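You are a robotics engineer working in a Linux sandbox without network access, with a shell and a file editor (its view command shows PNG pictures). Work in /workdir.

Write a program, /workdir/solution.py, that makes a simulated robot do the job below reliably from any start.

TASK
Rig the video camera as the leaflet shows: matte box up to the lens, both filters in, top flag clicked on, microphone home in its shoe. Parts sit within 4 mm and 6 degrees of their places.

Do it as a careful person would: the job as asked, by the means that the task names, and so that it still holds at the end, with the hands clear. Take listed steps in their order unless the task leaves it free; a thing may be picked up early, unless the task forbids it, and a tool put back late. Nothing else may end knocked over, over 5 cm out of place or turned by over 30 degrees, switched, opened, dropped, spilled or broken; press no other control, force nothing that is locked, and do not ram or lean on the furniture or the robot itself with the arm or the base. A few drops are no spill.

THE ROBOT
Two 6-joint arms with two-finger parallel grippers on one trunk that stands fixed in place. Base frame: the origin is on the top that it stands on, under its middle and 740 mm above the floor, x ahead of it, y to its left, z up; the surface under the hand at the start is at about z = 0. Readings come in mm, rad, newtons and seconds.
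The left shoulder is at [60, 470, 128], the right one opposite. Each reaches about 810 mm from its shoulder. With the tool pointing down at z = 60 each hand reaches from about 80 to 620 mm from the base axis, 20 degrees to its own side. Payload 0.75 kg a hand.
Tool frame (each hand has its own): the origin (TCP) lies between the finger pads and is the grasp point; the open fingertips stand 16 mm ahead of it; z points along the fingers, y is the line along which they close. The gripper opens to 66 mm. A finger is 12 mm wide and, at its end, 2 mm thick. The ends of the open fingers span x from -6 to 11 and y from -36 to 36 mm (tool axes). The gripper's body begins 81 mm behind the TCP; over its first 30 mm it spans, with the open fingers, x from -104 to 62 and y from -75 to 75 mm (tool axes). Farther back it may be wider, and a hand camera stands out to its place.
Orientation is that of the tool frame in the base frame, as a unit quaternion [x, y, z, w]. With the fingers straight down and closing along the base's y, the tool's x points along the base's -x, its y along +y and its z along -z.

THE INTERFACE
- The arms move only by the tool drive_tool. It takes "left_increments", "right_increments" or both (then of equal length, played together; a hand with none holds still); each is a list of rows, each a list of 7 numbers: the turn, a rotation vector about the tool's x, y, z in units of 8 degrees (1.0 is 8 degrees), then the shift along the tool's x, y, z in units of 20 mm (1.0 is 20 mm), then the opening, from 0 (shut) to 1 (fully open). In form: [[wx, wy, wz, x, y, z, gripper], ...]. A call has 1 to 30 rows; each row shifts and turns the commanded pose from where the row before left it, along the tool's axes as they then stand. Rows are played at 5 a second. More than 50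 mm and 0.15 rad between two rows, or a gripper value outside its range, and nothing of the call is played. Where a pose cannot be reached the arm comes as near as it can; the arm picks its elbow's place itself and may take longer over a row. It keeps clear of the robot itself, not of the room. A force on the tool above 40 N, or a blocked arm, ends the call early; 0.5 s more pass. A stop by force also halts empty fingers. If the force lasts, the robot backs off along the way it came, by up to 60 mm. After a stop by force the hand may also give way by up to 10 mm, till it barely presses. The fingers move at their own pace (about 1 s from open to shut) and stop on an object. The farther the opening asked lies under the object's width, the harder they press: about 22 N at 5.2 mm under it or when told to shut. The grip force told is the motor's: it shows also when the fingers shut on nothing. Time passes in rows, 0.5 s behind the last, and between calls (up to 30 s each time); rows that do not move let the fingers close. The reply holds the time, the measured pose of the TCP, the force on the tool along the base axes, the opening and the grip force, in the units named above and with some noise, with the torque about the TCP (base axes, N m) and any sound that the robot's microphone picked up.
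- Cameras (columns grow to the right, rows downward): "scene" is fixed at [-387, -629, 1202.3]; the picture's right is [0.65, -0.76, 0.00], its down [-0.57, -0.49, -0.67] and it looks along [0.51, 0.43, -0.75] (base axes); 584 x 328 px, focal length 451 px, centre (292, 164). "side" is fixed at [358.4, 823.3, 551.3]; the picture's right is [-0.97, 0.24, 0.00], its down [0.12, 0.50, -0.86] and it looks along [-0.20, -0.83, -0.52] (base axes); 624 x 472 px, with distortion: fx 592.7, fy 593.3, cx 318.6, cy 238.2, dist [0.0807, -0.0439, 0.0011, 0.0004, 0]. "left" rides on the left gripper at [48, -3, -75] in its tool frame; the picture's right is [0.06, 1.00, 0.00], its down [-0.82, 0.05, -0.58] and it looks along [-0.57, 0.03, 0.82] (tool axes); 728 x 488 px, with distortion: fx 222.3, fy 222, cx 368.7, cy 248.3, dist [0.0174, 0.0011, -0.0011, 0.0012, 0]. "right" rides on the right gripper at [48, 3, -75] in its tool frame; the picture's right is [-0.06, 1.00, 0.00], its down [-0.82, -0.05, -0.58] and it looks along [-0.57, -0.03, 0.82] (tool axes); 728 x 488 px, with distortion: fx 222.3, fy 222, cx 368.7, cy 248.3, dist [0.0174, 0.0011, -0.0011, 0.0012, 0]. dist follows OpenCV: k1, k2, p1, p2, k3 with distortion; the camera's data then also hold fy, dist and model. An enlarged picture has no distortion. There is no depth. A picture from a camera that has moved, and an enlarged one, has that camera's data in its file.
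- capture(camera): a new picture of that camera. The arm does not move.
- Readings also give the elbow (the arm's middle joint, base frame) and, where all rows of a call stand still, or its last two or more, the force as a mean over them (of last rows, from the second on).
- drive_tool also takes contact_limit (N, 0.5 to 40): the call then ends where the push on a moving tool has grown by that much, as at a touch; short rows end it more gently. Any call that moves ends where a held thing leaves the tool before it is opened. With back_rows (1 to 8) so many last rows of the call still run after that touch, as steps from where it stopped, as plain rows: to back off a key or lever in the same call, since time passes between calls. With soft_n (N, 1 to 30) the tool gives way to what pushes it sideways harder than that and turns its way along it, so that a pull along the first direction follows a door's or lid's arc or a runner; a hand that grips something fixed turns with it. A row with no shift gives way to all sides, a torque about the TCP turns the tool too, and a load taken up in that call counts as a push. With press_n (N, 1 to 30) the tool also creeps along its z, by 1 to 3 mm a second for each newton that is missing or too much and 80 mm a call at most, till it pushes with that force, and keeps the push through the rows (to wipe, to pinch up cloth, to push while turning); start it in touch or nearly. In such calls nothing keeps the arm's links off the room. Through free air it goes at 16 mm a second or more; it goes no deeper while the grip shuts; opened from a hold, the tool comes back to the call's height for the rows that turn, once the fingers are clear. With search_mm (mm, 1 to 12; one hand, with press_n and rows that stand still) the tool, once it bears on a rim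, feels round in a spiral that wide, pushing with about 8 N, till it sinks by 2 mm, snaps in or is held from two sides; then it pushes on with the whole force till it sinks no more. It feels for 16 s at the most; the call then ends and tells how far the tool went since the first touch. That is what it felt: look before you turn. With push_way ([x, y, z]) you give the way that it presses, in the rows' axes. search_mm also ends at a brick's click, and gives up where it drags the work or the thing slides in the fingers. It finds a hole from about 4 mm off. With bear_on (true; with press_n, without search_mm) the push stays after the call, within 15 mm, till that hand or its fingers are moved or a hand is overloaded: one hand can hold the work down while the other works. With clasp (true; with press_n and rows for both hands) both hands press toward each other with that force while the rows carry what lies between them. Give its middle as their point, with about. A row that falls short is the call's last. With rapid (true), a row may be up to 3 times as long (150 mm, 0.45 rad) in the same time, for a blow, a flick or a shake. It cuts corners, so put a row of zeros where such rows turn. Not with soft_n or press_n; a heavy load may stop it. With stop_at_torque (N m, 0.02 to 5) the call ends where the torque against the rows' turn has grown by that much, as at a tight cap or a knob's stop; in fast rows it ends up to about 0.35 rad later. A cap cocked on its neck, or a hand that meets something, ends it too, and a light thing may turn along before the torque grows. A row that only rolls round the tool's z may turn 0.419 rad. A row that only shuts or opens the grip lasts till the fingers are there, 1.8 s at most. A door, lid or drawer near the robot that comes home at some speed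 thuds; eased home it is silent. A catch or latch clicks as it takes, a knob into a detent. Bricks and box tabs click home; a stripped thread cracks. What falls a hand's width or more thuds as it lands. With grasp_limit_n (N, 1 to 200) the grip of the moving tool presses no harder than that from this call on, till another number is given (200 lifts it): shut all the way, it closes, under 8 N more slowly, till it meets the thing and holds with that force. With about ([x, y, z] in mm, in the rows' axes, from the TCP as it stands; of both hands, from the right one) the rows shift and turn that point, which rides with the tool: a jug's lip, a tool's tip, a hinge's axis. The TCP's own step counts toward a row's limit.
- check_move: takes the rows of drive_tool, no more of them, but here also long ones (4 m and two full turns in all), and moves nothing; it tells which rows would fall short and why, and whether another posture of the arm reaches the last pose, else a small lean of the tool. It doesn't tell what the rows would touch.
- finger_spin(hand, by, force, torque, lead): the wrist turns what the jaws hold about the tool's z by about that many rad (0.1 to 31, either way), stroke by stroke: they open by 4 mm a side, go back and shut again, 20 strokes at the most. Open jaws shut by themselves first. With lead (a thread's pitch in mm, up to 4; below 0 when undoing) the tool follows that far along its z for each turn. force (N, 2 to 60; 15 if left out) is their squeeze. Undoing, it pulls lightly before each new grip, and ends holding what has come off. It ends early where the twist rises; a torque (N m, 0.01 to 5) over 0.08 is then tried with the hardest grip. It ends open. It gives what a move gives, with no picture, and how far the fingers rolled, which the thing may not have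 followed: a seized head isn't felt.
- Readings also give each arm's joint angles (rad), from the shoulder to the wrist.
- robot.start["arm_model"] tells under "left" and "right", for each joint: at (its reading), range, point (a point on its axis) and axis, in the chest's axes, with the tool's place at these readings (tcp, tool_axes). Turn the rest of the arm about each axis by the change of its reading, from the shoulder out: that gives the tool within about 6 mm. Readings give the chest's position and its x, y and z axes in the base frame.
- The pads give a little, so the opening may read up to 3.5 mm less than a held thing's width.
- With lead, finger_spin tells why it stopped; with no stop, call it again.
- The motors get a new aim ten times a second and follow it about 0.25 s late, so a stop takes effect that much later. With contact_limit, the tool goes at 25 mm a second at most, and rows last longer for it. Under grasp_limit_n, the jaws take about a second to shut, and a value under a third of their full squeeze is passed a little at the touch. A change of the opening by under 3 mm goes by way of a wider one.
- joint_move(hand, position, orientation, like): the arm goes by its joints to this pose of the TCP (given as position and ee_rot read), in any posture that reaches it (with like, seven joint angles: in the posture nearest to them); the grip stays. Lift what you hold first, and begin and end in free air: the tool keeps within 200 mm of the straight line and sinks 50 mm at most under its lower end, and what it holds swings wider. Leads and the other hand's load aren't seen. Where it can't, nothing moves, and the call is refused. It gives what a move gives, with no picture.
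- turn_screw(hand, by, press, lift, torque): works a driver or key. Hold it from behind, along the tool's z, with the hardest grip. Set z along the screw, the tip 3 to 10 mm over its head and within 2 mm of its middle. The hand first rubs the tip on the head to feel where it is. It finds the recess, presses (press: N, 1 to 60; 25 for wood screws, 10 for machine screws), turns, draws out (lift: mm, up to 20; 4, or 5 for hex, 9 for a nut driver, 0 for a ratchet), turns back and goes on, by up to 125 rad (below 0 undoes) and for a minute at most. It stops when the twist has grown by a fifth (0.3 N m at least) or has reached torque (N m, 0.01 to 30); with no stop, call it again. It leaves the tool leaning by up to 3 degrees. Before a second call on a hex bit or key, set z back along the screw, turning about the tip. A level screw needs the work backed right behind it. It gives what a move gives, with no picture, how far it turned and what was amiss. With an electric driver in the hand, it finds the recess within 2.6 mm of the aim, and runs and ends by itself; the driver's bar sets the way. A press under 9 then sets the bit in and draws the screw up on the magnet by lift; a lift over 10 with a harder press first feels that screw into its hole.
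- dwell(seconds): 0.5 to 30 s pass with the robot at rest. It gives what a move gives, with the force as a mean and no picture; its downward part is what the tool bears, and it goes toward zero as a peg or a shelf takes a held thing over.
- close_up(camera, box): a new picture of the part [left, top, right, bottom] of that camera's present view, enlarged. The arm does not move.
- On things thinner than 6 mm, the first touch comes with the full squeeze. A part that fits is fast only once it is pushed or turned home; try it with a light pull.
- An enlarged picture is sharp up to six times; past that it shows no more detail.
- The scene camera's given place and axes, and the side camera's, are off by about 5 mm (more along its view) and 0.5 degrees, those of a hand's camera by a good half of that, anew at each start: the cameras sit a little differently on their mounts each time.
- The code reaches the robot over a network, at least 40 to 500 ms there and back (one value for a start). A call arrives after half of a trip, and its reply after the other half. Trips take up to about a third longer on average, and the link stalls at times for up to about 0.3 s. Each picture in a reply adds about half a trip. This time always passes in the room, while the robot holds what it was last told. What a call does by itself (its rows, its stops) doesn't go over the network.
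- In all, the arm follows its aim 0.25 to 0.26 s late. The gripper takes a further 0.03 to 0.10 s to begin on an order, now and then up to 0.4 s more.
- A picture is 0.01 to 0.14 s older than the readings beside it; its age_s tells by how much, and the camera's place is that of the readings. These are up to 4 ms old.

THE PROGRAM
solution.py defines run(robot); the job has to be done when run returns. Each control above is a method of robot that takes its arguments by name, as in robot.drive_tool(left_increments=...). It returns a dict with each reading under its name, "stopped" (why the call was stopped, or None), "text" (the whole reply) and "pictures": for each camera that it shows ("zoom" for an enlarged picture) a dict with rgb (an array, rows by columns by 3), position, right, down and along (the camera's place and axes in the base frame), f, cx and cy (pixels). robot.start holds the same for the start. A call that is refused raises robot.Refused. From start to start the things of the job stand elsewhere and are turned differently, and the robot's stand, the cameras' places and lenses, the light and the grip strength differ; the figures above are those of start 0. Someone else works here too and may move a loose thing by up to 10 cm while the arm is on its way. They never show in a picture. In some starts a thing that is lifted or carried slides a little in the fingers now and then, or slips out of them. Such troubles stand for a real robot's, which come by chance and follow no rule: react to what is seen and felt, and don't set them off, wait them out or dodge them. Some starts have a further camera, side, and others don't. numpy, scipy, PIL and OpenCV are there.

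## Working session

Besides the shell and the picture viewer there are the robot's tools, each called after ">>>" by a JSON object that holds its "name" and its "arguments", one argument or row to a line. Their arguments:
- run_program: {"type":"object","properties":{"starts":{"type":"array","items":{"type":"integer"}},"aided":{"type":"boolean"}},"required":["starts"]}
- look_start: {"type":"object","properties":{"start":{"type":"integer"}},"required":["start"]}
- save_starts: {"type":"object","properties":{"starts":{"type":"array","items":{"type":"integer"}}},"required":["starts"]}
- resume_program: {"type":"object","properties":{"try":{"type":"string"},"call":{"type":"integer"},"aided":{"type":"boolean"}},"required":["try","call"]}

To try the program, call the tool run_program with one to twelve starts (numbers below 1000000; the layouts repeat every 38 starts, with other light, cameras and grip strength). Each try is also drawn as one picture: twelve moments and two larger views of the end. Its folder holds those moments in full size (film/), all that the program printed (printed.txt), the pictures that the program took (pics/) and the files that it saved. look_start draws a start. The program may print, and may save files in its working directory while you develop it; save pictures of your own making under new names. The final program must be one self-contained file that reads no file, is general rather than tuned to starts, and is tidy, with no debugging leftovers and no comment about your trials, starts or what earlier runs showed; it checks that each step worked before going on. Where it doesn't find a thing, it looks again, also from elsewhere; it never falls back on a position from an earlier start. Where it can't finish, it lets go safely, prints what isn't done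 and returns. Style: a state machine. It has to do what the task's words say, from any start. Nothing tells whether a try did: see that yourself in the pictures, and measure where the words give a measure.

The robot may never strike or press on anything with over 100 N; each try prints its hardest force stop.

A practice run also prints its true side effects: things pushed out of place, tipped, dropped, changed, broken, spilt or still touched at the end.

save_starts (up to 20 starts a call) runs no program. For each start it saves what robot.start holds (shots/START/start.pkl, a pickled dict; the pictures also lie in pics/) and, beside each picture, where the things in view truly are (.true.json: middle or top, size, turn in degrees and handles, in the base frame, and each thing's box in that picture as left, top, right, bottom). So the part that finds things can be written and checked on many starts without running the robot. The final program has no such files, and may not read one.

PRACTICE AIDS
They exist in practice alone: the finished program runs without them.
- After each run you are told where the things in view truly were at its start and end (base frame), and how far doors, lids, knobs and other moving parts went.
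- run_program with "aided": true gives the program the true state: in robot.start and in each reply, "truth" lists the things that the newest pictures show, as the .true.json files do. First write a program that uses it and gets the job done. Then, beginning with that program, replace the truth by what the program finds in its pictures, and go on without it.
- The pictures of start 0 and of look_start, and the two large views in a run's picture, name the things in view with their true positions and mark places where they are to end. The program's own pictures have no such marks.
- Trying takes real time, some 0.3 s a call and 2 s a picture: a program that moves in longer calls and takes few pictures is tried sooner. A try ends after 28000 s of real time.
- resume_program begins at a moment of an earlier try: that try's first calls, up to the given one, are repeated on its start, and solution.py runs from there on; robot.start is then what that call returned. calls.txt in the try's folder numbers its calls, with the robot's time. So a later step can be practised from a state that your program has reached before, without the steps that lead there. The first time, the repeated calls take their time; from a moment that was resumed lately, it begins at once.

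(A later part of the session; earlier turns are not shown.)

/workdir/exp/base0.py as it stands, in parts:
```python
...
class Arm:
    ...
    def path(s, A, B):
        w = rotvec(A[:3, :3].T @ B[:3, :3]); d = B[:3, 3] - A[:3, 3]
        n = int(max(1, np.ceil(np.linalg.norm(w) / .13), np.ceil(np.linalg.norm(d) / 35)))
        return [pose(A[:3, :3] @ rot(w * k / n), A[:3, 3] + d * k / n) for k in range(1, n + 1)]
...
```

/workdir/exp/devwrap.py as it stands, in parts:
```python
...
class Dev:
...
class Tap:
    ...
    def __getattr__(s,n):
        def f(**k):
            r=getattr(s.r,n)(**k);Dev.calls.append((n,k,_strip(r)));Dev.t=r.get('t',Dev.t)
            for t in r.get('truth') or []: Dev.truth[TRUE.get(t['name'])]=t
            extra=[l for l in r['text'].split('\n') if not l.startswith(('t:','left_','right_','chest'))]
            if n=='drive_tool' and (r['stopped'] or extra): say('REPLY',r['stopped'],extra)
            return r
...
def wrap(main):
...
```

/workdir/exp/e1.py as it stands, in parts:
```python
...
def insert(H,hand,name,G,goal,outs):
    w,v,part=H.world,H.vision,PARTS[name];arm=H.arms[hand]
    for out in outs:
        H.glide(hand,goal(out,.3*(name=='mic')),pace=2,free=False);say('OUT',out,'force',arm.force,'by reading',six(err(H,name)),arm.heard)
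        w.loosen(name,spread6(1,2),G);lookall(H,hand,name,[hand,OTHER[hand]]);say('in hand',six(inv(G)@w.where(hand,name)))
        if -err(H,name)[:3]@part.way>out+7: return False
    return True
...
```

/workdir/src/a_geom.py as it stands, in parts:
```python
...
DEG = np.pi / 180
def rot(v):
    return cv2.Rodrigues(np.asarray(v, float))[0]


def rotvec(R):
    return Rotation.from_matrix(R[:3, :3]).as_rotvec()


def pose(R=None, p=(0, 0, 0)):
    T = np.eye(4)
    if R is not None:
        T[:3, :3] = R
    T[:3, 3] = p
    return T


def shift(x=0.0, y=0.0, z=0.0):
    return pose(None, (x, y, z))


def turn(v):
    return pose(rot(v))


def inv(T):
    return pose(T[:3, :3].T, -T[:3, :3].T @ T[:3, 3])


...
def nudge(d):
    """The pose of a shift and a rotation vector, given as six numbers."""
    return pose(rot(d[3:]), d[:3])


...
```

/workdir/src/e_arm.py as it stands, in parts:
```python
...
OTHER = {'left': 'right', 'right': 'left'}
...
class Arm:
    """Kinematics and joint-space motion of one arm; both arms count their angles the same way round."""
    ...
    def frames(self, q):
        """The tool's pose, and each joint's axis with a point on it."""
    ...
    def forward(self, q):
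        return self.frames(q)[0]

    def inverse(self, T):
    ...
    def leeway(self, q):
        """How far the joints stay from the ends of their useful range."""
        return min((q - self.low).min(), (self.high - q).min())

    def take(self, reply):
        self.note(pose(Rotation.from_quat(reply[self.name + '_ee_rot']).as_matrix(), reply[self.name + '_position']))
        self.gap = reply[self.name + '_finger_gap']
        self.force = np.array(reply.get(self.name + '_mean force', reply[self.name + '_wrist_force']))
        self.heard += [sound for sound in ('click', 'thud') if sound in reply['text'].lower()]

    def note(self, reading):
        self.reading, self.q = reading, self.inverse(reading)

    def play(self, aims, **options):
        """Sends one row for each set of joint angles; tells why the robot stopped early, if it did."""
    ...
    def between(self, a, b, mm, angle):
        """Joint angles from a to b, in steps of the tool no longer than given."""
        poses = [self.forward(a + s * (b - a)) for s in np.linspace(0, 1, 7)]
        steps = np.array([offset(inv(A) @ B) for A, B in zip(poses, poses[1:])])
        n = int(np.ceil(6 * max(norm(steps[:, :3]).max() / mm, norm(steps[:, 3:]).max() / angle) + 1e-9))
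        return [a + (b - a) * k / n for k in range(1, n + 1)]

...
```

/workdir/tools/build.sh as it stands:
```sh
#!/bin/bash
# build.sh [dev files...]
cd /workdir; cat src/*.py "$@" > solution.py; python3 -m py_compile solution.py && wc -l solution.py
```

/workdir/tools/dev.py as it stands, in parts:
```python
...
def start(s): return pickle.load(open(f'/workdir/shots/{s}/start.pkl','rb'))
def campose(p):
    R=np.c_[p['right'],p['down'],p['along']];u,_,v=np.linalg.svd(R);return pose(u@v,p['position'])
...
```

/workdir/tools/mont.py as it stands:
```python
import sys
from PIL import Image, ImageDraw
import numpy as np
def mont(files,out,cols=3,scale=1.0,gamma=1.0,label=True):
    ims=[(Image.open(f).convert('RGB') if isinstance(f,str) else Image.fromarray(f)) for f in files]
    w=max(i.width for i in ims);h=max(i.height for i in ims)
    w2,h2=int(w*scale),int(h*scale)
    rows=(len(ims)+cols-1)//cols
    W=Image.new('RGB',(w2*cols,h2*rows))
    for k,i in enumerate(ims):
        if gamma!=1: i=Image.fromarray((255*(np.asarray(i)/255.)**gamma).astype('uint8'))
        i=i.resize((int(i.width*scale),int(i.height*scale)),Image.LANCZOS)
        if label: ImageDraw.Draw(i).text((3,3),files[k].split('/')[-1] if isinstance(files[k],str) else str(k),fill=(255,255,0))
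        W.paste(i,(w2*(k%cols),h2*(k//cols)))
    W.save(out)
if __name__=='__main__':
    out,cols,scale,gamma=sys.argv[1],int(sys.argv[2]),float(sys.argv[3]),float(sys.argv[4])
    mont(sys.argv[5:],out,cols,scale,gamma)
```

```bash
cd /workdir; grep -v '  fit' runs/008_start6/log.txt | cut -c1-150; grep '  fit' runs/008_start6/log.txt | awk '{q=substr($6,2)+0; s=substr($8,2)+0; if(q<0.65||s>15) print}'
```

```text
[1 4s] REPLY None ["left joints allow a turn about the tool's z of: [2.967, -2.967]"]
[2 6s] REPLY None ["right joints allow a turn about the tool's z of: [2.967, -2.967]"]
[7 6s] grip box right [ 0.  0. -1.] [ 0. -1.  0.] 0.27 0.85
[8 13s] REPLY None ["right joints allow a turn about the tool's z of: [0.873, -5.061]"]
[10 17s] REPLY None ["right joints allow a turn about the tool's z of: [0.873, -5.061]"]
[12 21s] REPLY None ["right joints allow a turn about the tool's z of: [0.873, -5.061]"]
[13 21s] at grasp (-2.7 -0.2 2.6 | 0.3 -0.8 -0.0) [-0.8 -4.4 -3.1]
[14 23s] REPLY None ["right joints allow a turn about the tool's z of: [0.873, -5.061]"]
[15 23s] at grasp (0.0 1.9 -0.6 | -0.3 0.1 0.0) [ 0.   3.9 -0.2]
[16 26s] REPLY None ["right joints allow a turn about the tool's z of: [0.873, -5.061]"]
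[17 26s] at grasp (-1.5 0.8 -0.4 | -0.0 -0.4 -0.2) [ 1.1 -0.9 -1. ]
[18 28s] REPLY None ["right joints allow a turn about the tool's z of: [0.873, -5.061]"]
[18 28s] gap 55.40
[19 28s] in hand (-0.9 -0.0 -0.4 | -0.6 -0.3 -0.2)
[20 34s] REPLY None ["right joints allow a turn about the tool's z of: [0.873, -5.061]"]
[21 34s] lifted (-0.9 -0.1 -0.4 | -0.6 -0.3 -0.2) 55.40 [ 0.2  0.2 -3. ]
[22 38s] REPLY None ["right joints allow a turn about the tool's z of: [2.094, -4.014]"]
[23 38s] right err (77.5 -8.3 -0.4 | -0.4 -0.6 0.3) sd [0.5  0.28 0.6 ]
[24 38s] scene err (77.3 -7.9 -0.7 | -0.3 -0.6 0.6) sd [0.25 0.37 0.33]
[25 51s] REPLY None ["left joints allow a turn about the tool's z of: [4.887, -1.047]"]
[26 52s] REPLY None ["left joints allow a turn about the tool's z of: [1.92, -1.047]"]
[26 52s] watch True 4.90 [-157.39 -198.69   85.37]
[27 52s] left err (76.5 -7.3 -0.5 | -0.1 -0.5 0.4) sd [0.25 0.34 0.17]
[28 55s] REPLY None ["right joints allow a turn about the tool's z of: [2.094, -4.014]"]
[29 55s] right err (69.4 0.3 -3.1 | -0.4 -0.4 0.4) sd [0.31 0.22 0.31]
[30 55s] left err (69.5 0.2 -3.4 | -0.4 -0.4 0.4) sd [0.25 0.28 0.16]
[31 59s] REPLY None ["right joints allow a turn about the tool's z of: [2.094, -4.014]"]
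[32 59s] right err (69.3 0.9 -4.4 | -0.1 -0.4 0.4) sd [0.25 0.2  0.21]
[33 59s] left err (69.4 1.0 -4.4 | -0.1 -0.4 0.4) sd [0.24 0.27 0.15]
[34 62s] REPLY None ["right joints allow a turn about the tool's z of: [2.094, -4.014]"]
[35 62s] right err (70.6 0.2 -3.1 | -0.1 -0.5 0.2) sd [0.24 0.19 0.19]
[36 62s] left err (70.5 0.3 -3.3 | -0.1 -0.5 0.2) sd [0.24 0.27 0.14]
[37 65s] REPLY None ["right joints allow a turn about the tool's z of: [2.094, -4.014]"]
[38 65s] right err (68.0 -0.8 -2.3 | -0.3 0.1 0.2) sd [0.23 0.19 0.19]
[39 65s] left err (68.0 -0.8 -2.3 | -0.2 0.1 0.2) sd [0.23 0.26 0.14]
[40 68s] REPLY None ["right joints allow a turn about the tool's z of: [2.094, -4.014]"]
[41 68s] right err (72.5 -1.7 -0.7 | -0.3 -0.5 -0.0) sd [0.24 0.19 0.2 ]
[42 68s] left err (72.2 -1.4 -0.8 | -0.2 -0.4 -0.0) sd [0.23 0.26 0.14]
[43 72s] REPLY None ["right joints allow a turn about the tool's z of: [1.92, -4.014]"]
[43 72s] OUT 62 force [ 0.7  2.2 -2.8] by reading (63.5 -0.2 0.2 | -0.1 -0.2 -0.2) []
[44 72s] right err (63.2 -0.4 0.7 | -0.1 -0.3 -0.1) sd [0.29 0.24 0.49]
[45 72s] left err (63.2 -0.2 0.6 | -0.1 -0.3 -0.1) sd [0.24 0.28 0.16]
[45 72s] in hand (-1.0 -0.1 -0.6 | -0.6 -0.4 -0.2)
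[46 76s] REPLY None ["right joints allow a turn about the tool's z of: [1.92, -4.014]"]
[46 76s] OUT 55 force [ 0.5 -0.3 -3.2] by reading (56.5 -0.4 0.3 | -0.1 -0.1 -0.0) []
[47 76s] right err (55.9 -0.4 0.8 | -0.1 -0.1 0.2) sd [0.29 0.24 0.48]
[48 76s] left err (55.9 -0.0 0.5 | 0.0 0.0 0.3) sd [0.24 0.28 0.16]
[48 76s] in hand (-1.0 0.1 -0.8 | -0.5 -0.3 -0.2)
[49 81s] REPLY None ["right joints allow a turn about the tool's z of: [1.92, -4.014]"]
[49 81s] OUT 40 force [ -5.8 -10.   -9.4] by reading (40.6 -0.2 0.2 | -0.1 0.0 0.1) []
[50 81s] right err (40.5 -0.6 0.8 | -0.2 -0.1 0.0) sd [0.31 0.24 0.52]
[51 81s] left err (40.2 -0.4 0.7 | -0.2 -0.1 -0.0) sd [0.22 0.28 0.15]
[51 81s] in hand (-1.0 -0.1 -0.5 | -0.7 -0.4 -0.2)
[52 87s] REPLY None ["right joints allow a turn about the tool's z of: [1.92, -4.014]"]
[52 87s] OUT 20 force [ -7.3 -13.9  -9.9] by reading (20.9 -0.5 0.6 | -0.0 0.1 0.2) []
[53 87s] right err (20.6 -0.5 1.1 | -0.0 0.1 0.2) sd [0.31 0.24 0.55]
[54 87s] left err (20.4 -0.4 0.7 | 0.0 0.2 0.2) sd [0.21 0.28 0.14]
[54 87s] in hand (-1.0 -0.0 -0.8 | -0.6 -0.4 -0.2)
[55 93s] REPLY None ["right joints allow a turn about the tool's z of: [1.92, -4.014]"]
[55 93s] OUT 0 force [-4.2 -5.9 -3.8] by reading (0.5 -0.4 0.1 | -0.1 -0.1 0.5) []
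[56 93s] right err (1.0 -0.6 1.4 | -0.1 -0.3 0.4) sd [0.31 0.25 0.57]
[57 93s] left err (0.3 -0.4 0.6 | -0.1 -0.0 0.5) sd [0.19 0.29 0.14]
[57 93s] in hand (-0.9 0.0 -0.9 | -0.7 -0.4 -0.2)
[58 96s] REPLY None ["right joints allow a turn about the tool's z of: [1.92, -4.014]"]
[58 96s] OUT -3 force [ -6.6 -12.5  -6.6] by reading (1.0 0.9 -0.3 | -0.1 -0.5 0.1) []
[59 96s] right err (1.4 0.0 0.5 | -0.2 -0.7 0.1) sd [0.26 0.23 0.49]
[60 96s] left err (0.8 0.2 0.1 | -0.2 -0.5 0.2) sd [0.19 0.28 0.14]
[60 96s] in hand (-0.9 0.1 -0.9 | -0.7 -0.4 -0.2)
[61 99s] REPLY None ["right joints allow a turn about the tool's z of: [1.92, -4.014]"]
[62 104s] REPLY None ["right joints allow a turn about the tool's z of: [1.92, -4.014]"]
[63 104s] right err (1.4 0.5 0.2 | 0.1 -0.4 0.3) sd [0.3  0.23 0.69]
[64 104s] left err (0.8 0.4 -0.1 | -0.0 -0.1 0.3) sd [0.17 0.16 0.14]
[65 104s] scene err (0.6 0.3 -0.1 | -0.0 -0.1 0.3) sd [0.11 0.14 0.11]
[65 104s] truth {'name': 'matte box', 'centre': [318.0, -18.0, 97.0], 'size': [56.0, 92.0, 150.0], 'yaw': -90.0, 'tilt': 0, 'foot_top_z': [22.0, 172.0
[65 104s] grip red left [ 0.28  0.   -0.96] [0.96 0.   0.28] 0.27 6.99
[66 111s] REPLY None ["right joints allow a turn about the tool's z of: [2.967, -2.967]"]
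[67 118s] REPLY None ["left joints allow a turn about the tool's z of: [4.363, -1.745]"]
[68 120s] REPLY None ["left joints allow a turn about the tool's z of: [4.189, -1.745]"]
[70 124s] REPLY None ["left joints allow a turn about the tool's z of: [4.189, -1.92]"]
[72 128s] REPLY None ["left joints allow a turn about the tool's z of: [4.189, -1.92]"]
[73 128s] at grasp (0.5 -1.3 0.3 | 0.2 0.5 -0.2) [ 0.  -0.8 -1.6]
[74 130s] REPLY None ["left joints allow a turn about the tool's z of: [4.189, -1.92]"]
[75 130s] at grasp (0.6 -0.6 -0.4 | 0.0 0.1 -0.2) [-1.6  0.6 -1.6]
[76 133s] REPLY None ["left joints allow a turn about the tool's z of: [4.189, -1.92]"]
[76 133s] gap 24.90
[77 133s] in hand (0.3 0.1 -0.3 | 0.2 0.0 -0.1)
[78 138s] REPLY None ["left joints allow a turn about the tool's z of: [4.189, -1.745]"]
[79 138s] lifted (0.3 0.1 -0.3 | 0.2 0.0 -0.1) 24.90 [ 2.2  0.  -0.6]
[80 145s] REPLY None ["left joints allow a turn about the tool's z of: [5.585, -0.349]"]
[81 145s] left err (-1.4 2.5 100.0 | 0.1 0.6 0.3) sd [0.16 0.22 0.76]
[82 145s] scene err (-1.2 2.8 99.7 | 0.3 0.5 0.4) sd [0.19 0.3  0.26]
[83 152s] REPLY None ["right joints allow a turn about the tool's z of: [4.538, -1.396]"]
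[83 152s] watch True 1.42 [183.25  42.21  43.29]
[84 152s] right err (-0.9 2.7 100.0 | 0.5 0.6 0.4) sd [0.21 0.15 0.2 ]
[85 156s] REPLY None ["left joints allow a turn about the tool's z of: [5.585, -0.349]"]
[86 156s] left err (-0.3 4.3 81.7 | 0.3 0.8 0.3) sd [0.14 0.17 0.48]
[87 156s] right err (-0.3 4.2 81.5 | 0.3 0.8 0.3) sd [0.21 0.13 0.2 ]
[88 159s] REPLY None ["left joints allow a turn about the tool's z of: [5.585, -0.349]"]
[89 159s] left err (-0.7 1.6 82.7 | -0.0 0.8 0.0) sd [0.13 0.17 0.27]
[90 159s] right err (-0.8 1.8 82.7 | 0.0 0.8 0.0) sd [0.21 0.13 0.18]
[91 162s] REPLY None ["left joints allow a turn about the tool's z of: [5.585, -0.349]"]
[92 162s] left err (1.4 1.7 84.0 | 0.0 0.3 0.0) sd [0.13 0.17 0.27]
[93 162s] right err (1.5 1.6 84.0 | 0.1 0.3 0.0) sd [0.21 0.13 0.18]
[94 166s] REPLY None ["left joints allow a turn about the tool's z of: [5.585, -0.349]"]
[95 166s] left err (-0.9 1.3 85.9 | -0.1 0.5 0.1) sd [0.13 0.16 0.28]
[96 166s] right err (-0.9 1.2 83.9 | -0.2 0.6 0.1) sd [0.21 0.14 0.18]
[97 169s] REPLY None ["left joints allow a turn about the tool's z of: [5.585, -0.349]"]
[98 169s] left err (2.3 1.1 85.8 | -0.1 -0.1 -0.0) sd [0.13 0.16 0.26]
[99 169s] right err (2.3 0.9 84.7 | -0.2 0.0 -0.0) sd [0.21 0.13 0.17]
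[100 172s] REPLY None ["left joints allow a turn about the tool's z of: [5.585, -0.349]"]
[100 172s] OUT 78 force [-1.9  4.1 -4.2] by reading (-0.7 -0.4 77.3 | 0.1 0.2 -0.1) []
[101 172s] left err (-0.3 1.3 78.6 | 0.0 0.2 -0.1) sd [0.15 0.21 0.57]
[102 172s] right err (-0.3 1.2 80.3 | 0.1 0.1 -0.1) sd [0.22 0.14 0.18]
[102 172s] in hand (0.2 -0.2 0.4 | -0.1 0.3 -0.2)
[103 177s] REPLY None ["left joints allow a turn about the tool's z of: [5.585, -0.349]"]
[103 177s] OUT 70 force [  5.  -11.3   3.4] by reading (-0.1 -1.2 69.9 | -0.2 0.2 0.1) []
[104 177s] left err (0.3 0.3 69.3 | -0.3 0.2 0.2) sd [0.15 0.23 0.56]
[105 177s] right err (0.3 0.2 69.3 | -0.3 0.2 0.2) sd [0.22 0.15 0.46]
[105 177s] in hand (0.4 -0.1 -0.2 | -0.0 0.3 -0.2)
[106 183s] REPLY None ["left joints allow a turn about the tool's z of: [5.585, -0.349]"]
[106 183s] OUT 40 force [-0.7 -0.1 -3.1] by reading (-0.4 -1.5 39.2 | -0.1 -0.1 0.2) []
[107 183s] left err (-1.3 0.6 38.4 | 0.1 0.5 0.1) sd [0.15 0.25 0.6 ]
[108 183s] right err (-1.1 0.3 38.8 | 0.1 0.5 0.1) sd [0.23 0.17 0.21]
[108 183s] in hand (0.3 -0.1 -0.1 | -0.1 0.4 -0.3)
[109 191s] REPLY None ["left joints allow a turn about the tool's z of: [5.585, -0.349]"]
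[109 191s] OUT 0 force [-1.5  4.2 -3.3] by reading (-1.2 -1.3 -0.2 | -0.1 -0.1 0.3) []
[110 191s] left err (0.1 1.8 0.8 | 0.7 -0.2 0.0) sd [0.18 0.34 0.58]
[111 191s] right err (0.1 1.8 0.8 | 0.7 -0.2 0.0) sd [0.27 0.38 0.48]
[111 191s] in hand (0.4 -0.2 -0.4 | -1.0 0.6 -0.6)
[112 194s] REPLY None ["left joints allow a turn about the tool's z of: [5.585, -0.349]"]
[113 198s] REPLY None ["left joints allow a turn about the tool's z of: [5.585, -0.349]"]
[114 198s] left err (-0.3 -1.1 3.4 | -0.4 0.2 -0.1) sd [0.17 0.37 0.69]
[115 198s] right err (-0.3 -1.1 3.4 | -0.4 0.2 -0.1) sd [0.17 0.37 0.69]
[116 198s] scene err (-0.2 -0.6 0.8 | -0.3 0.3 -0.0) sd [0.16 0.33 0.23]
[116 198s] truth {'name': 'red filter', 'centre': [318.0, 1.0, 136.0], 'size': [8.0, 74.0, 106.0], 'yaw': -90.0, 'tilt': 0, 'foot_top_z': [83.0, 189.0
[116 198s] grip blue left [ 0.41  0.   -0.91] [0.91 0.   0.41] 0.27 -0.30
[117 206s] REPLY None ["right joints allow a turn about the tool's z of: [2.967, -2.967]"]
[118 211s] REPLY None ["left joints allow a turn about the tool's z of: [4.014, -1.92]"]
[120 215s] REPLY None ["left joints allow a turn about the tool's z of: [4.014, -1.92]"]
[122 219s] REPLY None ["left joints allow a turn about the tool's z of: [4.014, -2.094]"]
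[123 219s] at grasp (1.7 -0.4 0.8 | 0.2 0.2 -0.2) [ 2.4 -0.7 -0.6]
[124 221s] REPLY None ["left joints allow a turn about the tool's z of: [4.014, -2.094]"]
[125 221s] at grasp (0.6 -0.6 -0.7 | 0.1 -0.0 0.1) [-1.8  0.2 -1.5]
[126 224s] REPLY None ["left joints allow a turn about the tool's z of: [4.014, -2.094]"]
[126 224s] gap 24.90
[127 224s] in hand (1.4 1.2 -1.9 | 2.2 0.5 1.2)
[128 229s] REPLY None ["left joints allow a turn about the tool's z of: [4.014, -1.92]"]
[129 229s] lifted (1.6 1.1 -2.3 | 2.4 0.5 1.3) 24.90 [ 1.9  0.6 -0.2]
[130 236s] REPLY None ["left joints allow a turn about the tool's z of: [5.585, -0.349]"]
[131 236s] left err (-2.8 6.2 102.3 | 2.1 0.1 0.9) sd [0.75 0.39 0.74]
[132 236s] scene err (-2.9 6.1 103.0 | 2.1 -0.0 0.9) sd [0.21 0.33 0.22]
[133 244s] REPLY None ["right joints allow a turn about the tool's z of: [4.538, -1.396]"]
[133 244s] watch True 1.76 [186.45  37.77  36.08]
[134 244s] right err (-3.0 6.4 102.8 | 2.2 0.0 0.9) sd [0.21 0.14 0.18]
[135 248s] REPLY None ["left joints allow a turn about the tool's z of: [5.585, -0.349]"]
[136 248s] left err (-0.7 1.2 84.4 | -0.1 0.7 0.2) sd [0.26 0.26 0.38]
[137 248s] right err (-0.9 1.6 84.8 | -0.0 0.7 0.3) sd [0.28 0.14 0.19]
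[138 251s] REPLY None ["left joints allow a turn about the tool's z of: [5.585, -0.524]"]
[139 251s] left err (1.7 3.8 85.6 | 0.1 0.0 0.3) sd [0.28 0.22 0.3 ]
[140 251s] right err (1.6 3.8 85.5 | 0.0 0.1 0.4) sd [0.29 0.14 0.18]
[141 255s] REPLY None ["left joints allow a turn about the tool's z of: [5.585, -0.524]"]
[142 255s] left err (1.2 1.8 85.3 | -0.1 0.2 -0.4) sd [0.29 0.22 0.29]
[143 255s] right err (1.1 1.9 85.3 | -0.1 0.3 -0.3) sd [0.3  0.14 0.18]
[144 258s] REPLY None ["left joints allow a turn about the tool's z of: [5.585, -0.524]"]
[145 258s] left err (-0.3 2.1 86.1 | 0.1 0.1 -0.0) sd [0.3  0.22 0.34]
[146 258s] right err (-0.5 2.1 85.7 | 0.1 0.2 0.1) sd [0.31 0.14 0.18]
[147 261s] REPLY None ["left joints allow a turn about the tool's z of: [5.585, -0.524]"]
[148 261s] left err (1.0 1.3 86.2 | 0.0 -0.1 -0.1) sd [0.3  0.21 0.26]
[149 261s] right err (1.2 1.7 86.8 | 0.2 -0.2 -0.1) sd [0.31 0.14 0.18]
[150 265s] REPLY None ["left joints allow a turn about the tool's z of: [5.585, -0.524]"]
[150 265s] OUT 78 force [-0.2  0.5 -1.3] by reading (1.3 -0.8 79.5 | 0.0 -0.2 -0.4) []
[151 265s] left err (0.2 0.7 79.6 | -0.1 0.3 -0.1) sd [0.85 0.38 0.57]
[152 265s] right err (1.0 1.0 79.7 | 0.3 -0.0 -0.3) sd [0.54 0.17 0.47]
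[152 265s] in hand (0.8 -0.3 -0.5 | -0.1 0.5 -0.2)
[153 269s] REPLY None ["left joints allow a turn about the tool's z of: [5.585, -0.524]"]
[153 269s] OUT 70 force [-3.6  5.  -2.1] by reading (0.2 -0.1 78.5 | 0.6 -0.6 -0.1) []
[154 269s] left err (-0.4 0.7 79.0 | 0.2 -0.0 0.0) sd [0.79 0.39 0.6 ]
[155 269s] right err (-0.7 0.2 78.5 | 0.1 0.2 0.2) sd [0.52 0.16 0.47]
[155 269s] in hand (0.8 -0.3 -0.7 | -0.0 1.3 0.2)
[155 269s] cpu 40.99
[0 0s]   fit right rig q0.75 n271 s17 (29.2 -6.1 -53.8 | -1.3 -7.7 -0.2) 
[56 93s]   fit right box q0.63 n600 s0 (0.2 -0.1 0.3 | -0.0 -0.2 -0.0) 
[59 96s]   fit right box q0.63 n600 s0 (0.2 -0.1 0.4 | -0.0 -0.1 -0.0) 
[84 152s]   fit right box q0.62 n553 s6 (2.1 2.3 0.7 | 0.1 -0.3 -0.2) 
[87 156s]   fit right box q0.63 n600 s1 (0.6 0.2 0.2 | -0.0 -0.1 -0.2) 
[90 159s]   fit right box q0.63 n600 s1 (0.5 0.2 0.2 | -0.0 -0.0 -0.0) 
[96 166s]   fit right box q0.61 n600 s1 (0.4 0.2 0.3 | 0.0 -0.0 -0.1) 
[102 172s]   fit right box q0.64 n600 s3 (0.5 0.5 0.7 | -0.0 0.1 -0.1) 
[108 183s]   fit right box q0.64 n600 s1 (0.4 0.3 0.4 | -0.0 -0.2 0.0) 
[115 198s]   fit right red q0.08 n61 s0 (0.0 0.0 -0.1 | 0.0 0.0 0.0) 
```

View /workdir/runs/008_start6/film.png

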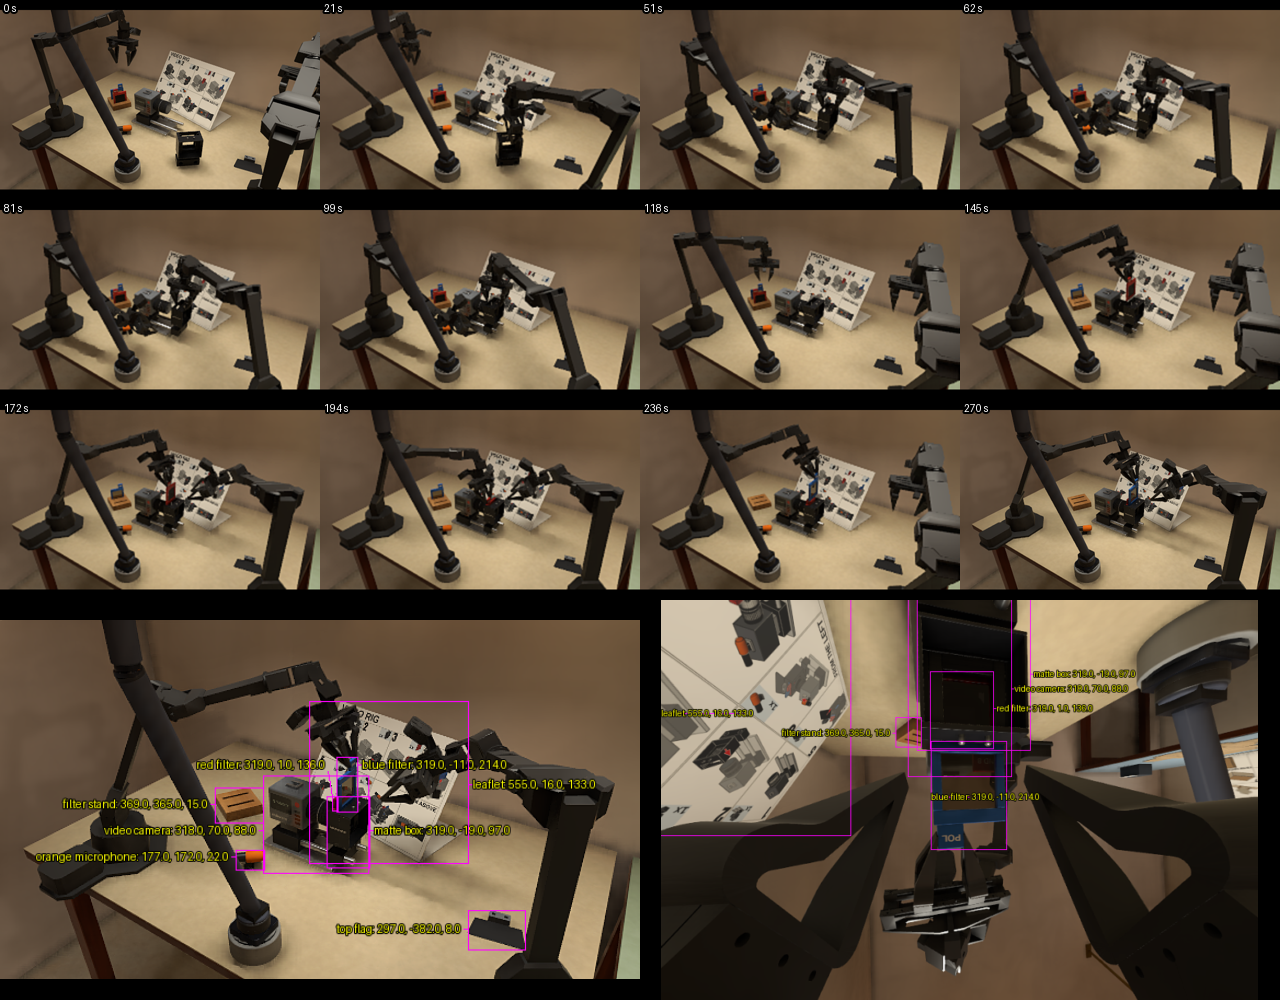

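```bash
cd /workdir; sed -i "s/('t:','left_','right_','chest')/('t:','left_','right_','chest','left joints','right joints')/" exp/devwrap.py; cat tools/ident2.py; cat > tools/jl.py <<'E'
import sys;sys.path.insert(0,'/workdir/tools')
from dev import *
from types import SimpleNamespace as NS
def load(d,h):
    S,calls,fits=pickle.load(open(glob.glob('/workdir/runs/'+d)[0]+'/log.pkl','rb'))[:3]
    arm=Arm(NS(start=S),h);aim=arm.reading;M=inv(arm.reading)@campose(S['pictures'][h]);out=[]
    for i,(n,k,r) in enumerate(calls):
        if n=='drive_tool' and h+'_increments' in k:
            q0=arm.q;A=[]
            for row in k[h+'_increments']:
                aim=aim@nudge(np.r_[np.array(row[3:6])*20,np.array(row[:3])*8*DEG]);A.append(arm.inverse(aim))
            arm.take(r);out.append(NS(i=i+1,q0=q0,A=np.array(A),q=arm.q,qr=arm.q,t=r['t'],f=arm.force,k=k,r=r))
            if r['stopped']: aim=arm.reading
        elif k.get('camera')==h and out:
            arm.note(campose(list(r['pictures'].values())[0])@inv(M));out[-1].q=arm.q
    return arm,out
if __name__=='__main__':
    arm,out=load(sys.argv[1],sys.argv[2]);f=lambda v:' '.join(f'{x*1e3:6.1f}' for x in v[:5])
    for m in out:
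        if abs(m.q-m.q0).max()<.15: print(f'{m.i:3d} moved',f(m.q-m.q0),'| aim-q',f(m.A[-2]-m.q),'| rest-q',f(m.A[-1]-m.q))
E
python3 tools/jl.py 008_start6 right; python3 tools/jl.py 008_start6 left
```

```text
exec(open('/workdir/exp/base0.py').read())
import glob,sys
from types import SimpleNamespace as NS
np.set_printoptions(suppress=True,precision=1,linewidth=200)
for st in(8,4):
    LOG,PICS=pickle.load(open(f'runs/007_start{st}/log.pkl','rb'))
    a=Arm(NS(start=pickle.load(open(f'shots/{st}/start.pkl','rb'))),'right')
    for conv in(0,.5,1):
        prev=a.T;cm=a.T;E=[];TA=[];DQ=[];q0=a.q;DI=[];FF=[];PE=[]
        for tag,C,T,q,r in LOG:
            D=inv(prev)@C;prev=C
            if tag!='go': D[:3,3]=rot(rotvec(D[:3,:3])*conv)@D[:3,3]
            cm=cm@D
            qc=a.ik(cm,q);qm=a.ik(T,q);J=a.fk(q)[1];tau=J.T@np.r_[np.array(r['right_wrist_force'])/1000,np.array(r['right_wrist_torque'])/200]
            if tag=='rand': E.append(qm-qc);TA.append(tau);DQ.append(qm-q0);FF.append(r['right_wrist_force']);PE.append(T[:3,3]-cm[:3,3])
            if tag[:4]=='dith': DI.append(np.r_[T[:3,3]-cm[:3,3],r['right_wrist_force']])
            q0=qm
        E,TA,DQ,DI=map(np.array,(E,TA,DQ,DI))
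        print(st,conv,'scatter',1000*np.array([np.hypot(E[DQ[:,j]>.004,j].std(),E[DQ[:,j]<-.004,j].std())/1.41 for j in range(6)]),'dither',DI.mean(0),DI.std(0)*10)
    if st==8:
      for k in range(14): print(1000*DQ[k],1000*E[k],TA[k]*10,FF[k],PE[k])
 10 moved  -19.0   47.2   90.4    6.9 -123.7 | aim-q  -11.0   -3.8    4.5   14.4   -4.3 | rest-q   -6.0  -12.3   -4.0   12.6   -1.5
 12 moved   -9.7    9.2   57.7    4.6  -74.4 | aim-q   -7.3   -3.7    0.5   18.3   -7.0 | rest-q   -1.8  -11.6   -7.6   15.8   -4.1
 14 moved    0.2   -2.6   -7.3    5.3   -5.4 | aim-q    3.2  -19.5  -10.4   17.6   -2.4 | rest-q   -2.1  -12.0   -2.6   14.7    0.5
 16 moved   -0.1   -0.7    1.0   -2.3    6.8 | aim-q    5.8  -20.1    4.3   18.5   -1.1 | rest-q   -0.2  -11.5   -1.9   15.3   -3.9
 18 moved    0.4   -0.1   -0.1    0.3   -1.9 | aim-q   -0.7  -11.4   -1.8   15.0   -2.0 | rest-q   -0.7  -11.4   -1.8   15.0   -2.0
 20 moved    0.7  -23.3 -103.9   -1.4  134.6 | aim-q   -2.3  -24.7  -11.7   13.9   -2.2 | rest-q   -2.3  -15.9   -4.8   13.9   -3.4
 28 moved   -7.1   39.8  -53.8    2.7   13.0 | aim-q   -7.1  -15.4    0.9   15.4   -6.5 | rest-q   -0.5  -24.2    7.8   12.2   -7.6
 31 moved    2.8   -2.7    8.0   -5.3   -9.0 | aim-q    5.3  -38.8   14.9   11.8   -9.0 | rest-q   -1.2  -30.2    8.2   15.0   -7.9
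 34 moved   -0.2   -5.1    3.7    0.0    1.6 | aim-q   -1.1  -39.3   15.4   18.4  -10.0 | rest-q   -1.1  -29.7    8.1   16.9  -10.0
 37 moved    0.5   -2.6    1.8    7.1   -5.0 | aim-q   -1.8  -40.8   14.1   13.8   -6.5 | rest-q   -1.8  -30.5    6.8   11.4   -5.3
 40 moved   -0.1   -6.1    3.0   -5.2   10.5 | aim-q   -1.2  -36.9   10.7   13.7  -12.2 | rest-q   -1.2  -26.2    3.4   15.6  -13.3
 43 moved    8.7   25.7  -44.6    0.0   14.2 | aim-q    5.3  -16.4    0.4   17.7  -13.7 | rest-q   -0.9  -27.1    7.3   16.3  -14.8
 46 moved    7.3   21.0  -33.1    1.1    9.9 | aim-q    5.9  -14.7   -2.6   16.7  -10.8 | rest-q   -0.3  -25.4    4.3   15.3  -11.9
 49 moved   16.0   55.0  -88.8    1.9   34.0 | aim-q    6.7  -13.9   -4.9   13.7   -6.5 | rest-q    0.5  -24.6    2.0   13.7   -7.6
 52 moved   20.9   70.4 -118.0   -1.2   44.2 | aim-q    6.0   -9.9  -10.6   12.9   -4.3 | rest-q   -0.2  -20.5   -3.7   14.3   -5.4
 58 moved    0.1   12.2  -20.3   -2.8   14.0 | aim-q    8.5  -14.1   -5.0   15.6  -14.4 | rest-q    2.2  -24.7    1.9   17.0  -15.5
 61 moved   -0.1    0.5   -4.6    3.7    0.2 | aim-q    2.3  -25.3    6.5   13.3  -15.7 | rest-q    2.3  -25.3    6.5   13.3  -15.7
 26 moved   -0.7   70.8    8.7   46.0  -24.0 | aim-q    0.8   -2.7   -1.7  -10.3   -9.3 | rest-q    0.8   -2.7   -1.7  -10.3   -9.3
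 70 moved    5.3   22.3  101.6   -7.7 -128.9 | aim-q    6.6   -0.8   11.2    7.7   -4.7 | rest-q    1.6   -9.3    2.7    7.7   -1.9
 72 moved    3.0   24.3   45.0   -7.2  -72.8 | aim-q    4.5   -2.0   10.9   10.6   -5.0 | rest-q   -0.5  -10.3    2.5    8.8   -2.1
 74 moved   -3.5   -3.1   -0.8    7.5    2.3 | aim-q   -4.9  -15.4   10.7   11.3   -5.3 | rest-q    0.0   -7.1    2.3    9.2   -5.3
 76 moved   -0.0   -0.3    0.2    1.3   -2.0 | aim-q    0.0   -6.8    2.1    7.9   -3.3 | rest-q    0.0   -6.8    2.1    7.9   -3.3
 78 moved   -0.2  -44.4  -91.3    9.7  129.8 | aim-q   -1.2  -14.6   -8.4   10.9    1.7 | rest-q   -1.2   -7.7   -0.1    8.7   -1.2
 85 moved    3.1  -25.0  105.6   -1.6  -76.0 | aim-q    3.3  -30.1   26.8   -5.3  -15.6 | rest-q   -1.7  -23.2   18.4   -3.1  -12.7
 88 moved   -0.1   -6.2    6.4   -6.5   -0.3 | aim-q    1.0  -33.1   29.5   -7.7  -21.4 | rest-q    1.0  -26.0   21.1   -4.6  -18.4
 91 moved    0.2   -4.1    4.6   -4.5   -9.3 | aim-q    6.4  -34.7   29.8   -7.5  -17.6 | rest-q    1.3  -27.6   21.4   -4.3  -14.6
 94 moved    2.5   -1.4   -5.4   -1.6   10.3 | aim-q    5.9  -37.0   38.8   -8.2  -28.4 | rest-q    0.8  -29.7   30.4   -4.9  -25.5
 97 moved   -0.4   -1.0   -1.1   -5.7   -7.4 | aim-q   -3.3  -39.4   39.6   -4.1  -24.1 | rest-q    1.9  -32.0   31.1   -0.8  -20.9
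100 moved    0.3  -19.5   56.8    4.3  -34.1 | aim-q   -2.2  -33.4   28.4   -1.5  -21.4 | rest-q    2.5  -25.9   19.7   -4.6  -18.2
103 moved    0.4   -8.6   49.9   -4.0  -38.1 | aim-q   -2.2  -35.5   32.8   -5.0  -23.4 | rest-q    2.5  -28.0   24.1   -1.9  -20.2
112 moved   -2.2   -6.4    9.3    1.8   -5.1 | aim-q    3.2  -10.2   -4.3   -2.3   -3.1 | rest-q    3.2  -10.2   -4.3   -2.3   -3.1
120 moved   -1.0   24.6   93.1   -2.7 -115.7 | aim-q   -2.0   -0.7    9.1   10.3   -7.1 | rest-q    2.7   -8.2    0.4    7.2   -3.9
122 moved   -3.9   35.5   35.6    0.6  -57.3 | aim-q   -2.8   -2.7    7.8   12.5   -5.7 | rest-q    1.9  -10.5   -0.9    9.2   -2.5
124 moved    0.8    1.6   -6.8    5.8    4.8 | aim-q    6.0   -0.9   -8.6    9.7    0.5 | rest-q    1.3   -8.9   -0.0    6.4   -2.6
126 moved   -0.5   -0.1   -1.5   -1.9    2.1 | aim-q    1.8   -8.8    1.4    8.3   -4.7 | rest-q    1.8   -8.8    1.4    8.3   -4.7
128 moved   -0.2  -40.0  -84.2    7.9  117.2 | aim-q    0.1  -19.1  -11.4    7.9    2.9 | rest-q    0.1  -10.9   -1.5    4.6   -1.2
135 moved    6.1   17.3   33.6  -30.8  -15.9 | aim-q    5.3  -16.0   35.2   -4.7  -26.4 | rest-q    0.6  -24.2   25.2   -1.4  -22.3
138 moved    4.2   -0.2    1.3   -7.7  -11.4 | aim-q    4.8  -39.6   41.9   -5.1  -22.6 | rest-q    0.1  -31.4   31.7   -1.9  -18.3
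141 moved   -0.5   -0.7    1.7   -5.9    2.7 | aim-q   -4.0  -47.0   48.3   -2.3  -29.5 | rest-q    0.7  -36.7   38.0    0.9  -25.1
144 moved    0.5  -14.4   21.7    3.3  -12.3 | aim-q   -3.8  -38.6   34.1   -0.8  -23.6 | rest-q    0.7  -27.0   23.6   -4.0  -19.1
147 moved   -0.2   -0.0    0.0   -4.8   -3.5 | aim-q   -3.0  -39.4   35.2   -3.7  -21.3 | rest-q    1.5  -28.0   24.6   -2.3  -16.8
150 moved   -0.1   -7.3   36.5   -4.1  -24.9 | aim-q   -1.6  -40.4   41.1   -2.4  -24.7 | rest-q    2.8  -29.3   30.6   -1.0  -20.4
153 moved    3.0  -19.4   37.5   -3.4  -26.6 | aim-q    6.2  -27.6   42.5   -5.7  -27.7 | rest-q    1.8  -16.4   32.1   -4.3  -23.4
```

```bash
cd /workdir; cat > /tmp/t6.py <<'E'
import sys;sys.path.insert(0,'/workdir/tools')
from jl import *
from scipy.optimize import least_squares
for d in('008_start6','008_start14'):
  for h in OTHER:
    arm,out=load(d,h);S=start(int(d.split('start')[1]));a0=Arm(NS(start=S),h);P0=shift(*a0.reading[:3,3])
    def tau(m):
        T,ax,pt=arm.frames(m.qr);return np.cross(ax,T[:3,3]-pt)@m.f/1000+ax@m.r[h+'_wrist_torque']
    TA=np.array([tau(m) for m in out]);AI=[arm.forward(m.A[-1]) for m in out];Q=np.array([m.qr for m in out])
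    def grav(q):
        T,ax,pt=arm.frames(q);ms=[(1,(pt[1]+pt[2])/2,.8),(2,(pt[2]+pt[3])/2,.75),(4,pt[3]+90*T[:3,2],.7)];g=np.zeros(6)
        for j,c,m in ms: g[:j+1]+=m*9.81e-3*np.cross(ax,c-pt)[:j+1,2]
        return g
    GR=np.array([grav(q) for q in Q])
    def res(x,useW=1):
        W=P0@nudge(x[:6]*[1,1,1,DEG,DEG,DEG]*useW)@inv(P0)
        return (np.array([arm.inverse(W@A) for A in AI])-Q)*1e3+TA*x[6:12]-GR*x[12:18]
    for useW in(0,1):
        r=least_squares(lambda x:np.r_[res(x,useW).ravel(),x*.02],np.zeros(18),loss='soft_l1',f_scale=2)
        print(d,h,'W',r.x[:6],'1/k',r.x[6:12],'sag',r.x[12:],'rms',res(r.x,useW).std(0))
    print('  start tilt',rotvec(rot(np.pi*Y)@a0.reading[:3,:3].T)/DEG,S[h+'_position'])
    if d.endswith('6') and h=='right': print(np.c_[[m.i for m in out],res(r.x),TA,GR[:,1:5]].round(1))
E
python3 /tmp/t6.py
```

```text
008_start6 left W [0. 0. 0. 0. 0. 0.] 1/k [ 7.36  2.51 -0.43 -3.18  0.82 23.88] sag [  0.     1.72  -1.47 -23.05  39.24   0.  ] rms [3.01 6.27 7.86 5.65 5.11 4.83]
008_start6 left W [-1.18  0.36  5.77 -0.75 -0.64 -0.09] 1/k [ 3.71  0.15  1.32  3.71  0.67 27.76] sag [-0.    3.18  3.43 14.44  9.71  0.  ] rms [2.02 5.93 4.5  1.94 3.41 2.75]
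  start tilt [-0.8  -0.69  0.11] [274.8, 223.8, 322.0]
008_start6 right W [0. 0. 0. 0. 0. 0.] 1/k [ 0.23 -0.6   0.99  9.79  2.37 40.51] sag [   0.      3.77   -1.01 -182.28 -179.38    0.  ] rms [ 4.58  8.57 19.45 25.46 10.37  5.61]
008_start6 right W [ 0.25  0.65  5.24 -0.25 -0.89 -0.09] 1/k [ 1.72  0.63  2.02 -0.7   0.46 32.6 ] sag [ 0.    2.51  3.84 26.72 86.24  0.  ] rms [3.74 5.88 3.07 1.92 3.27 2.21]
  start tilt [ 0.11 -0.92 -0.23] [300.5, -469.3, 324.1]
[[  2.   12.9  -5.8   1.5  -1.8  -1.2   2.8  -0.3  -0.1  -2.   -0.4  -0.8  -0.   -1.5  -3.1  -0.    0. ]
 [  8.    1.1  10.7  -4.4  -0.4   4.5  -0.6  -0.7  -0.2   1.2  -0.4   1.   -0.1  -3.5  -3.1  -0.1   0. ]
 [ 10.   -3.8   0.2  -4.2  -2.9   2.4  -2.7   0.2  -0.1  -1.1   0.1  -0.5   0.1  -3.7  -3.   -0.1   0. ]
 [ 12.   -3.4   0.7  -2.3   1.2   1.9  -4.1  -0.3   0.8   2.    0.    0.7  -0.   -3.7  -3.   -0.1   0. ]
 [ 14.   -0.9  -0.9  -1.2  -1.7   5.1  -0.8   0.4   0.2  -0.9   0.2  -0.7   0.   -3.7  -3.   -0.1   0. ]
 [ 16.   -0.6  -0.    2.   -1.8  -0.1   0.1  -0.4   0.4   0.5  -0.2   0.1  -0.1  -3.7  -3.   -0.1   0. ]
 [ 18.   -1.3   0.7  -0.3   0.5   3.8  -1.9  -0.1  -0.   -0.1   0.   -0.   -0.1  -3.7  -3.   -0.1   0. ]
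 [ 20.    0.1  -3.1  -0.9  -1.1   1.    0.2  -0.1   1.    0.9   0.1  -0.    0.   -3.7  -3.1  -0.1   0. ]
 [ 22.   -6.7   4.3   3.9  -1.2  -4.1  -3.1   0.1   1.8   4.    0.3   2.3   0.1  -6.1  -3.1  -0.1   0. ]
 [ 28.    0.4  -5.1   3.6  -1.8  -1.2   2.1   0.    1.1   0.1  -0.1  -0.4   0.   -6.3  -3.1  -0.1   0. ]
 [ 31.   -0.2 -10.7   3.    2.3  -1.2  -0.7   0.4   1.6  -0.3   0.1  -1.2   0.   -6.3  -3.1  -0.1   0. ]
 [ 34.   -0.8 -10.6  -0.9   4.4  -2.4  -0.8   0.    0.6  -1.5  -0.1  -1.5  -0.   -6.3  -3.1  -0.1   0. ]
 [ 37.   -0.4 -11.9  -4.7  -1.5   3.7   1.9   0.1   0.   -2.9  -0.1  -2.4   0.   -6.3  -3.1  -0.1   0. ]
 [ 40.   -0.7  -5.8   3.3   3.   -3.7  -4.3  -0.2   2.4   3.2  -0.    1.3   0.   -6.2  -3.1  -0.1   0. ]
 [ 43.    1.2  -5.4  -0.1   1.7  -4.4  -2.2   0.2   1.6   0.6   0.1  -0.2   0.1  -6.4  -3.1  -0.1   0. ]
 [ 46.    0.7  -4.2   0.    0.7  -3.5  -1.9  -0.3   1.7   1.1  -0.1   0.2  -0.   -6.5  -3.1  -0.1   0. ]
 [ 49.    0.9  -0.9   4.5  -0.7   2.3   0.9  -0.3   4.    4.8   0.1   2.1   0.   -6.7  -3.1  -0.1   0. ]
 [ 52.   -0.4   4.7  -0.7  -0.2   6.   -0.   -0.6   4.2   5.6   0.    2.9   0.   -7.   -3.1  -0.1   0. ]
 [ 55.    0.6   1.9  -5.1   0.2   3.6   1.9   0.4   1.9   2.4   0.2   1.6  -0.1  -7.3  -3.1  -0.1   0. ]
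 [ 58.    2.5   5.4  -7.6   3.3   0.5  -0.2  -0.4   2.9   4.1   0.    2.8   0.   -7.4  -3.1  -0.1   0. ]
 [ 61.    2.2   3.4  -1.9  -1.4  -1.2  -4.2  -0.4   2.1   3.2   0.    2.3  -0.1  -7.4  -3.1  -0.1   0. ]
 [ 62.   -0.2   7.5   3.2  -1.4   0.5   1.6  -0.5  -0.2   0.7  -0.2   1.4   0.   -7.6  -2.8  -0.    0. ]
 [ 66.   -1.6  -7.7   1.8  -0.6   1.5   1.3   0.4  -0.2  -1.9   0.4  -1.    0.1  -1.3  -3.1   0.   -0. ]
 [ 83.    6.5   6.4  -0.7  -0.8   0.3  -4.1   0.8  -0.4   2.   -0.5   1.6   0.1  -5.2  -3.2   0.4  -0. ]
 [117.   -2.5  -5.2   1.6  -3.8   3.9  -1.7   0.2  -0.2  -2.    0.2  -1.   -0.1  -1.3  -3.1   0.   -0. ]
 [133.    8.1   4.7   1.2   0.6  -7.1  -5.    0.9   0.    2.5  -0.7   1.8   0.1  -5.1  -3.2   0.4   0. ]]
008_start14 left W [0. 0. 0. 0. 0. 0.] 1/k [-2.4  -0.01  0.99  5.63  0.97 39.79] sag [ 0.    1.35 -0.23 -5.72 26.35  0.  ] rms [3.93 7.14 6.   6.63 3.95 4.75]
008_start14 left W [-1.86  1.48  5.33 -0.75 -0.55 -0.03] 1/k [ 0.07 -0.03  1.45  1.33  0.88 34.56] sag [ 0.    3.29  1.35 13.68 16.43  0.  ] rms [3.48 7.48 5.77 2.62 4.02 2.75]
  start tilt [-0.8  -0.8   0.11] [278.4, 219.9, 321.5]
008_start14 right W [0. 0. 0. 0. 0. 0.] 1/k [ 4.78  3.11  2.71  2.41  2.76 51.77] sag [   0.      1.54    0.8  -158.01  -13.6     0.  ] rms [ 4.08  4.32  3.23 19.27  4.18  4.06]
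008_start14 right W [ 0.15  0.03  4.79  0.04 -0.97  0.05] 1/k [ 9.58  1.91  2.62 -0.08  0.39 52.08] sag [  0.     2.52   4.11  20.66 -17.33   0.  ] rms [3.62 4.15 2.99 2.55 3.6  4.01]
  start tilt [ 0.11 -1.03  0.11] [300.1, -469.5, 324.0]
```

```bash
cd /workdir; cat > exp/e2.py <<'E'
def main(robot):
    h='right';arm=Arm(robot,h);rs=np.random.default_rng(1)
    T=pose(rot(np.pi*Y),arm.reading[:3,3]+[0,0,10])
    r=robot.joint_move(hand=h,position=T[:3,3].tolist(),orientation=[0.,1.,0.,0.]);print(r['text'][:200],r['t']);arm.take(r);arm.aim=T
    L=[]
    def go(tag,aims):
        arm.play(aims);L.append((tag,np.array(aims),arm.q,np.array(Dev.calls[-1][2][h+'_joint angles']),arm.force))
    def trav(b):
        a=arm.inverse(arm.aim);go('go',arm.between(a,b,25,.12)+[b]*2)
    P=[]
    while len(P)<22:
        az=rs.uniform(-.1,.5);T=shift(*arm.shoulder)@turn(az*Z)@pose(rot(rs.uniform(-.5,.5)*X)@rot((np.pi-rs.uniform(-.2,1.2))*Y)@rot(rs.uniform(-2,2)*Z),(rs.uniform(180,560),0,rs.uniform(170,260)))
        q=arm.inverse(T)
        if arm.leeway(q)>.1: P.append(q)
    for k,q in enumerate(P):
        trav(q)
        for s in(1,-1):
            a=arm.inverse(arm.aim);b=q+s*.04;go('edge',[a+(b-a)*t for t in np.linspace(0,1,12)]+[b])
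    for q in(arm.inverse(pose(rot(np.pi*Y),(330,-470,250))),arm.inverse(pose(rot((np.pi-.2)*Y),(600,-470,200)))):
        trav(q)
        for v in list(range(0,24,2))+list(range(24,-24,-2))+list(range(-24,24,2)): go('tri',[q+v*1e-3])
        for k in range(40):
            d=rs.choice([-1,1],6)*(Arm.FRICTION+rs.uniform(0,4e-3,6))
            a=arm.inverse(arm.aim);b=q+d
            go('step' if k<20 else 'ramp',[b]*3 if k<20 else [a+(b-a)*t for t in(.4,.7,.85,.95,1,1)])
    pickle.dump(L,open('L.pkl','wb'))
run=wrap(main)
E
tools/build.sh exp/devwrap.py exp/e2.py
```

```text
1226 solution.py
```

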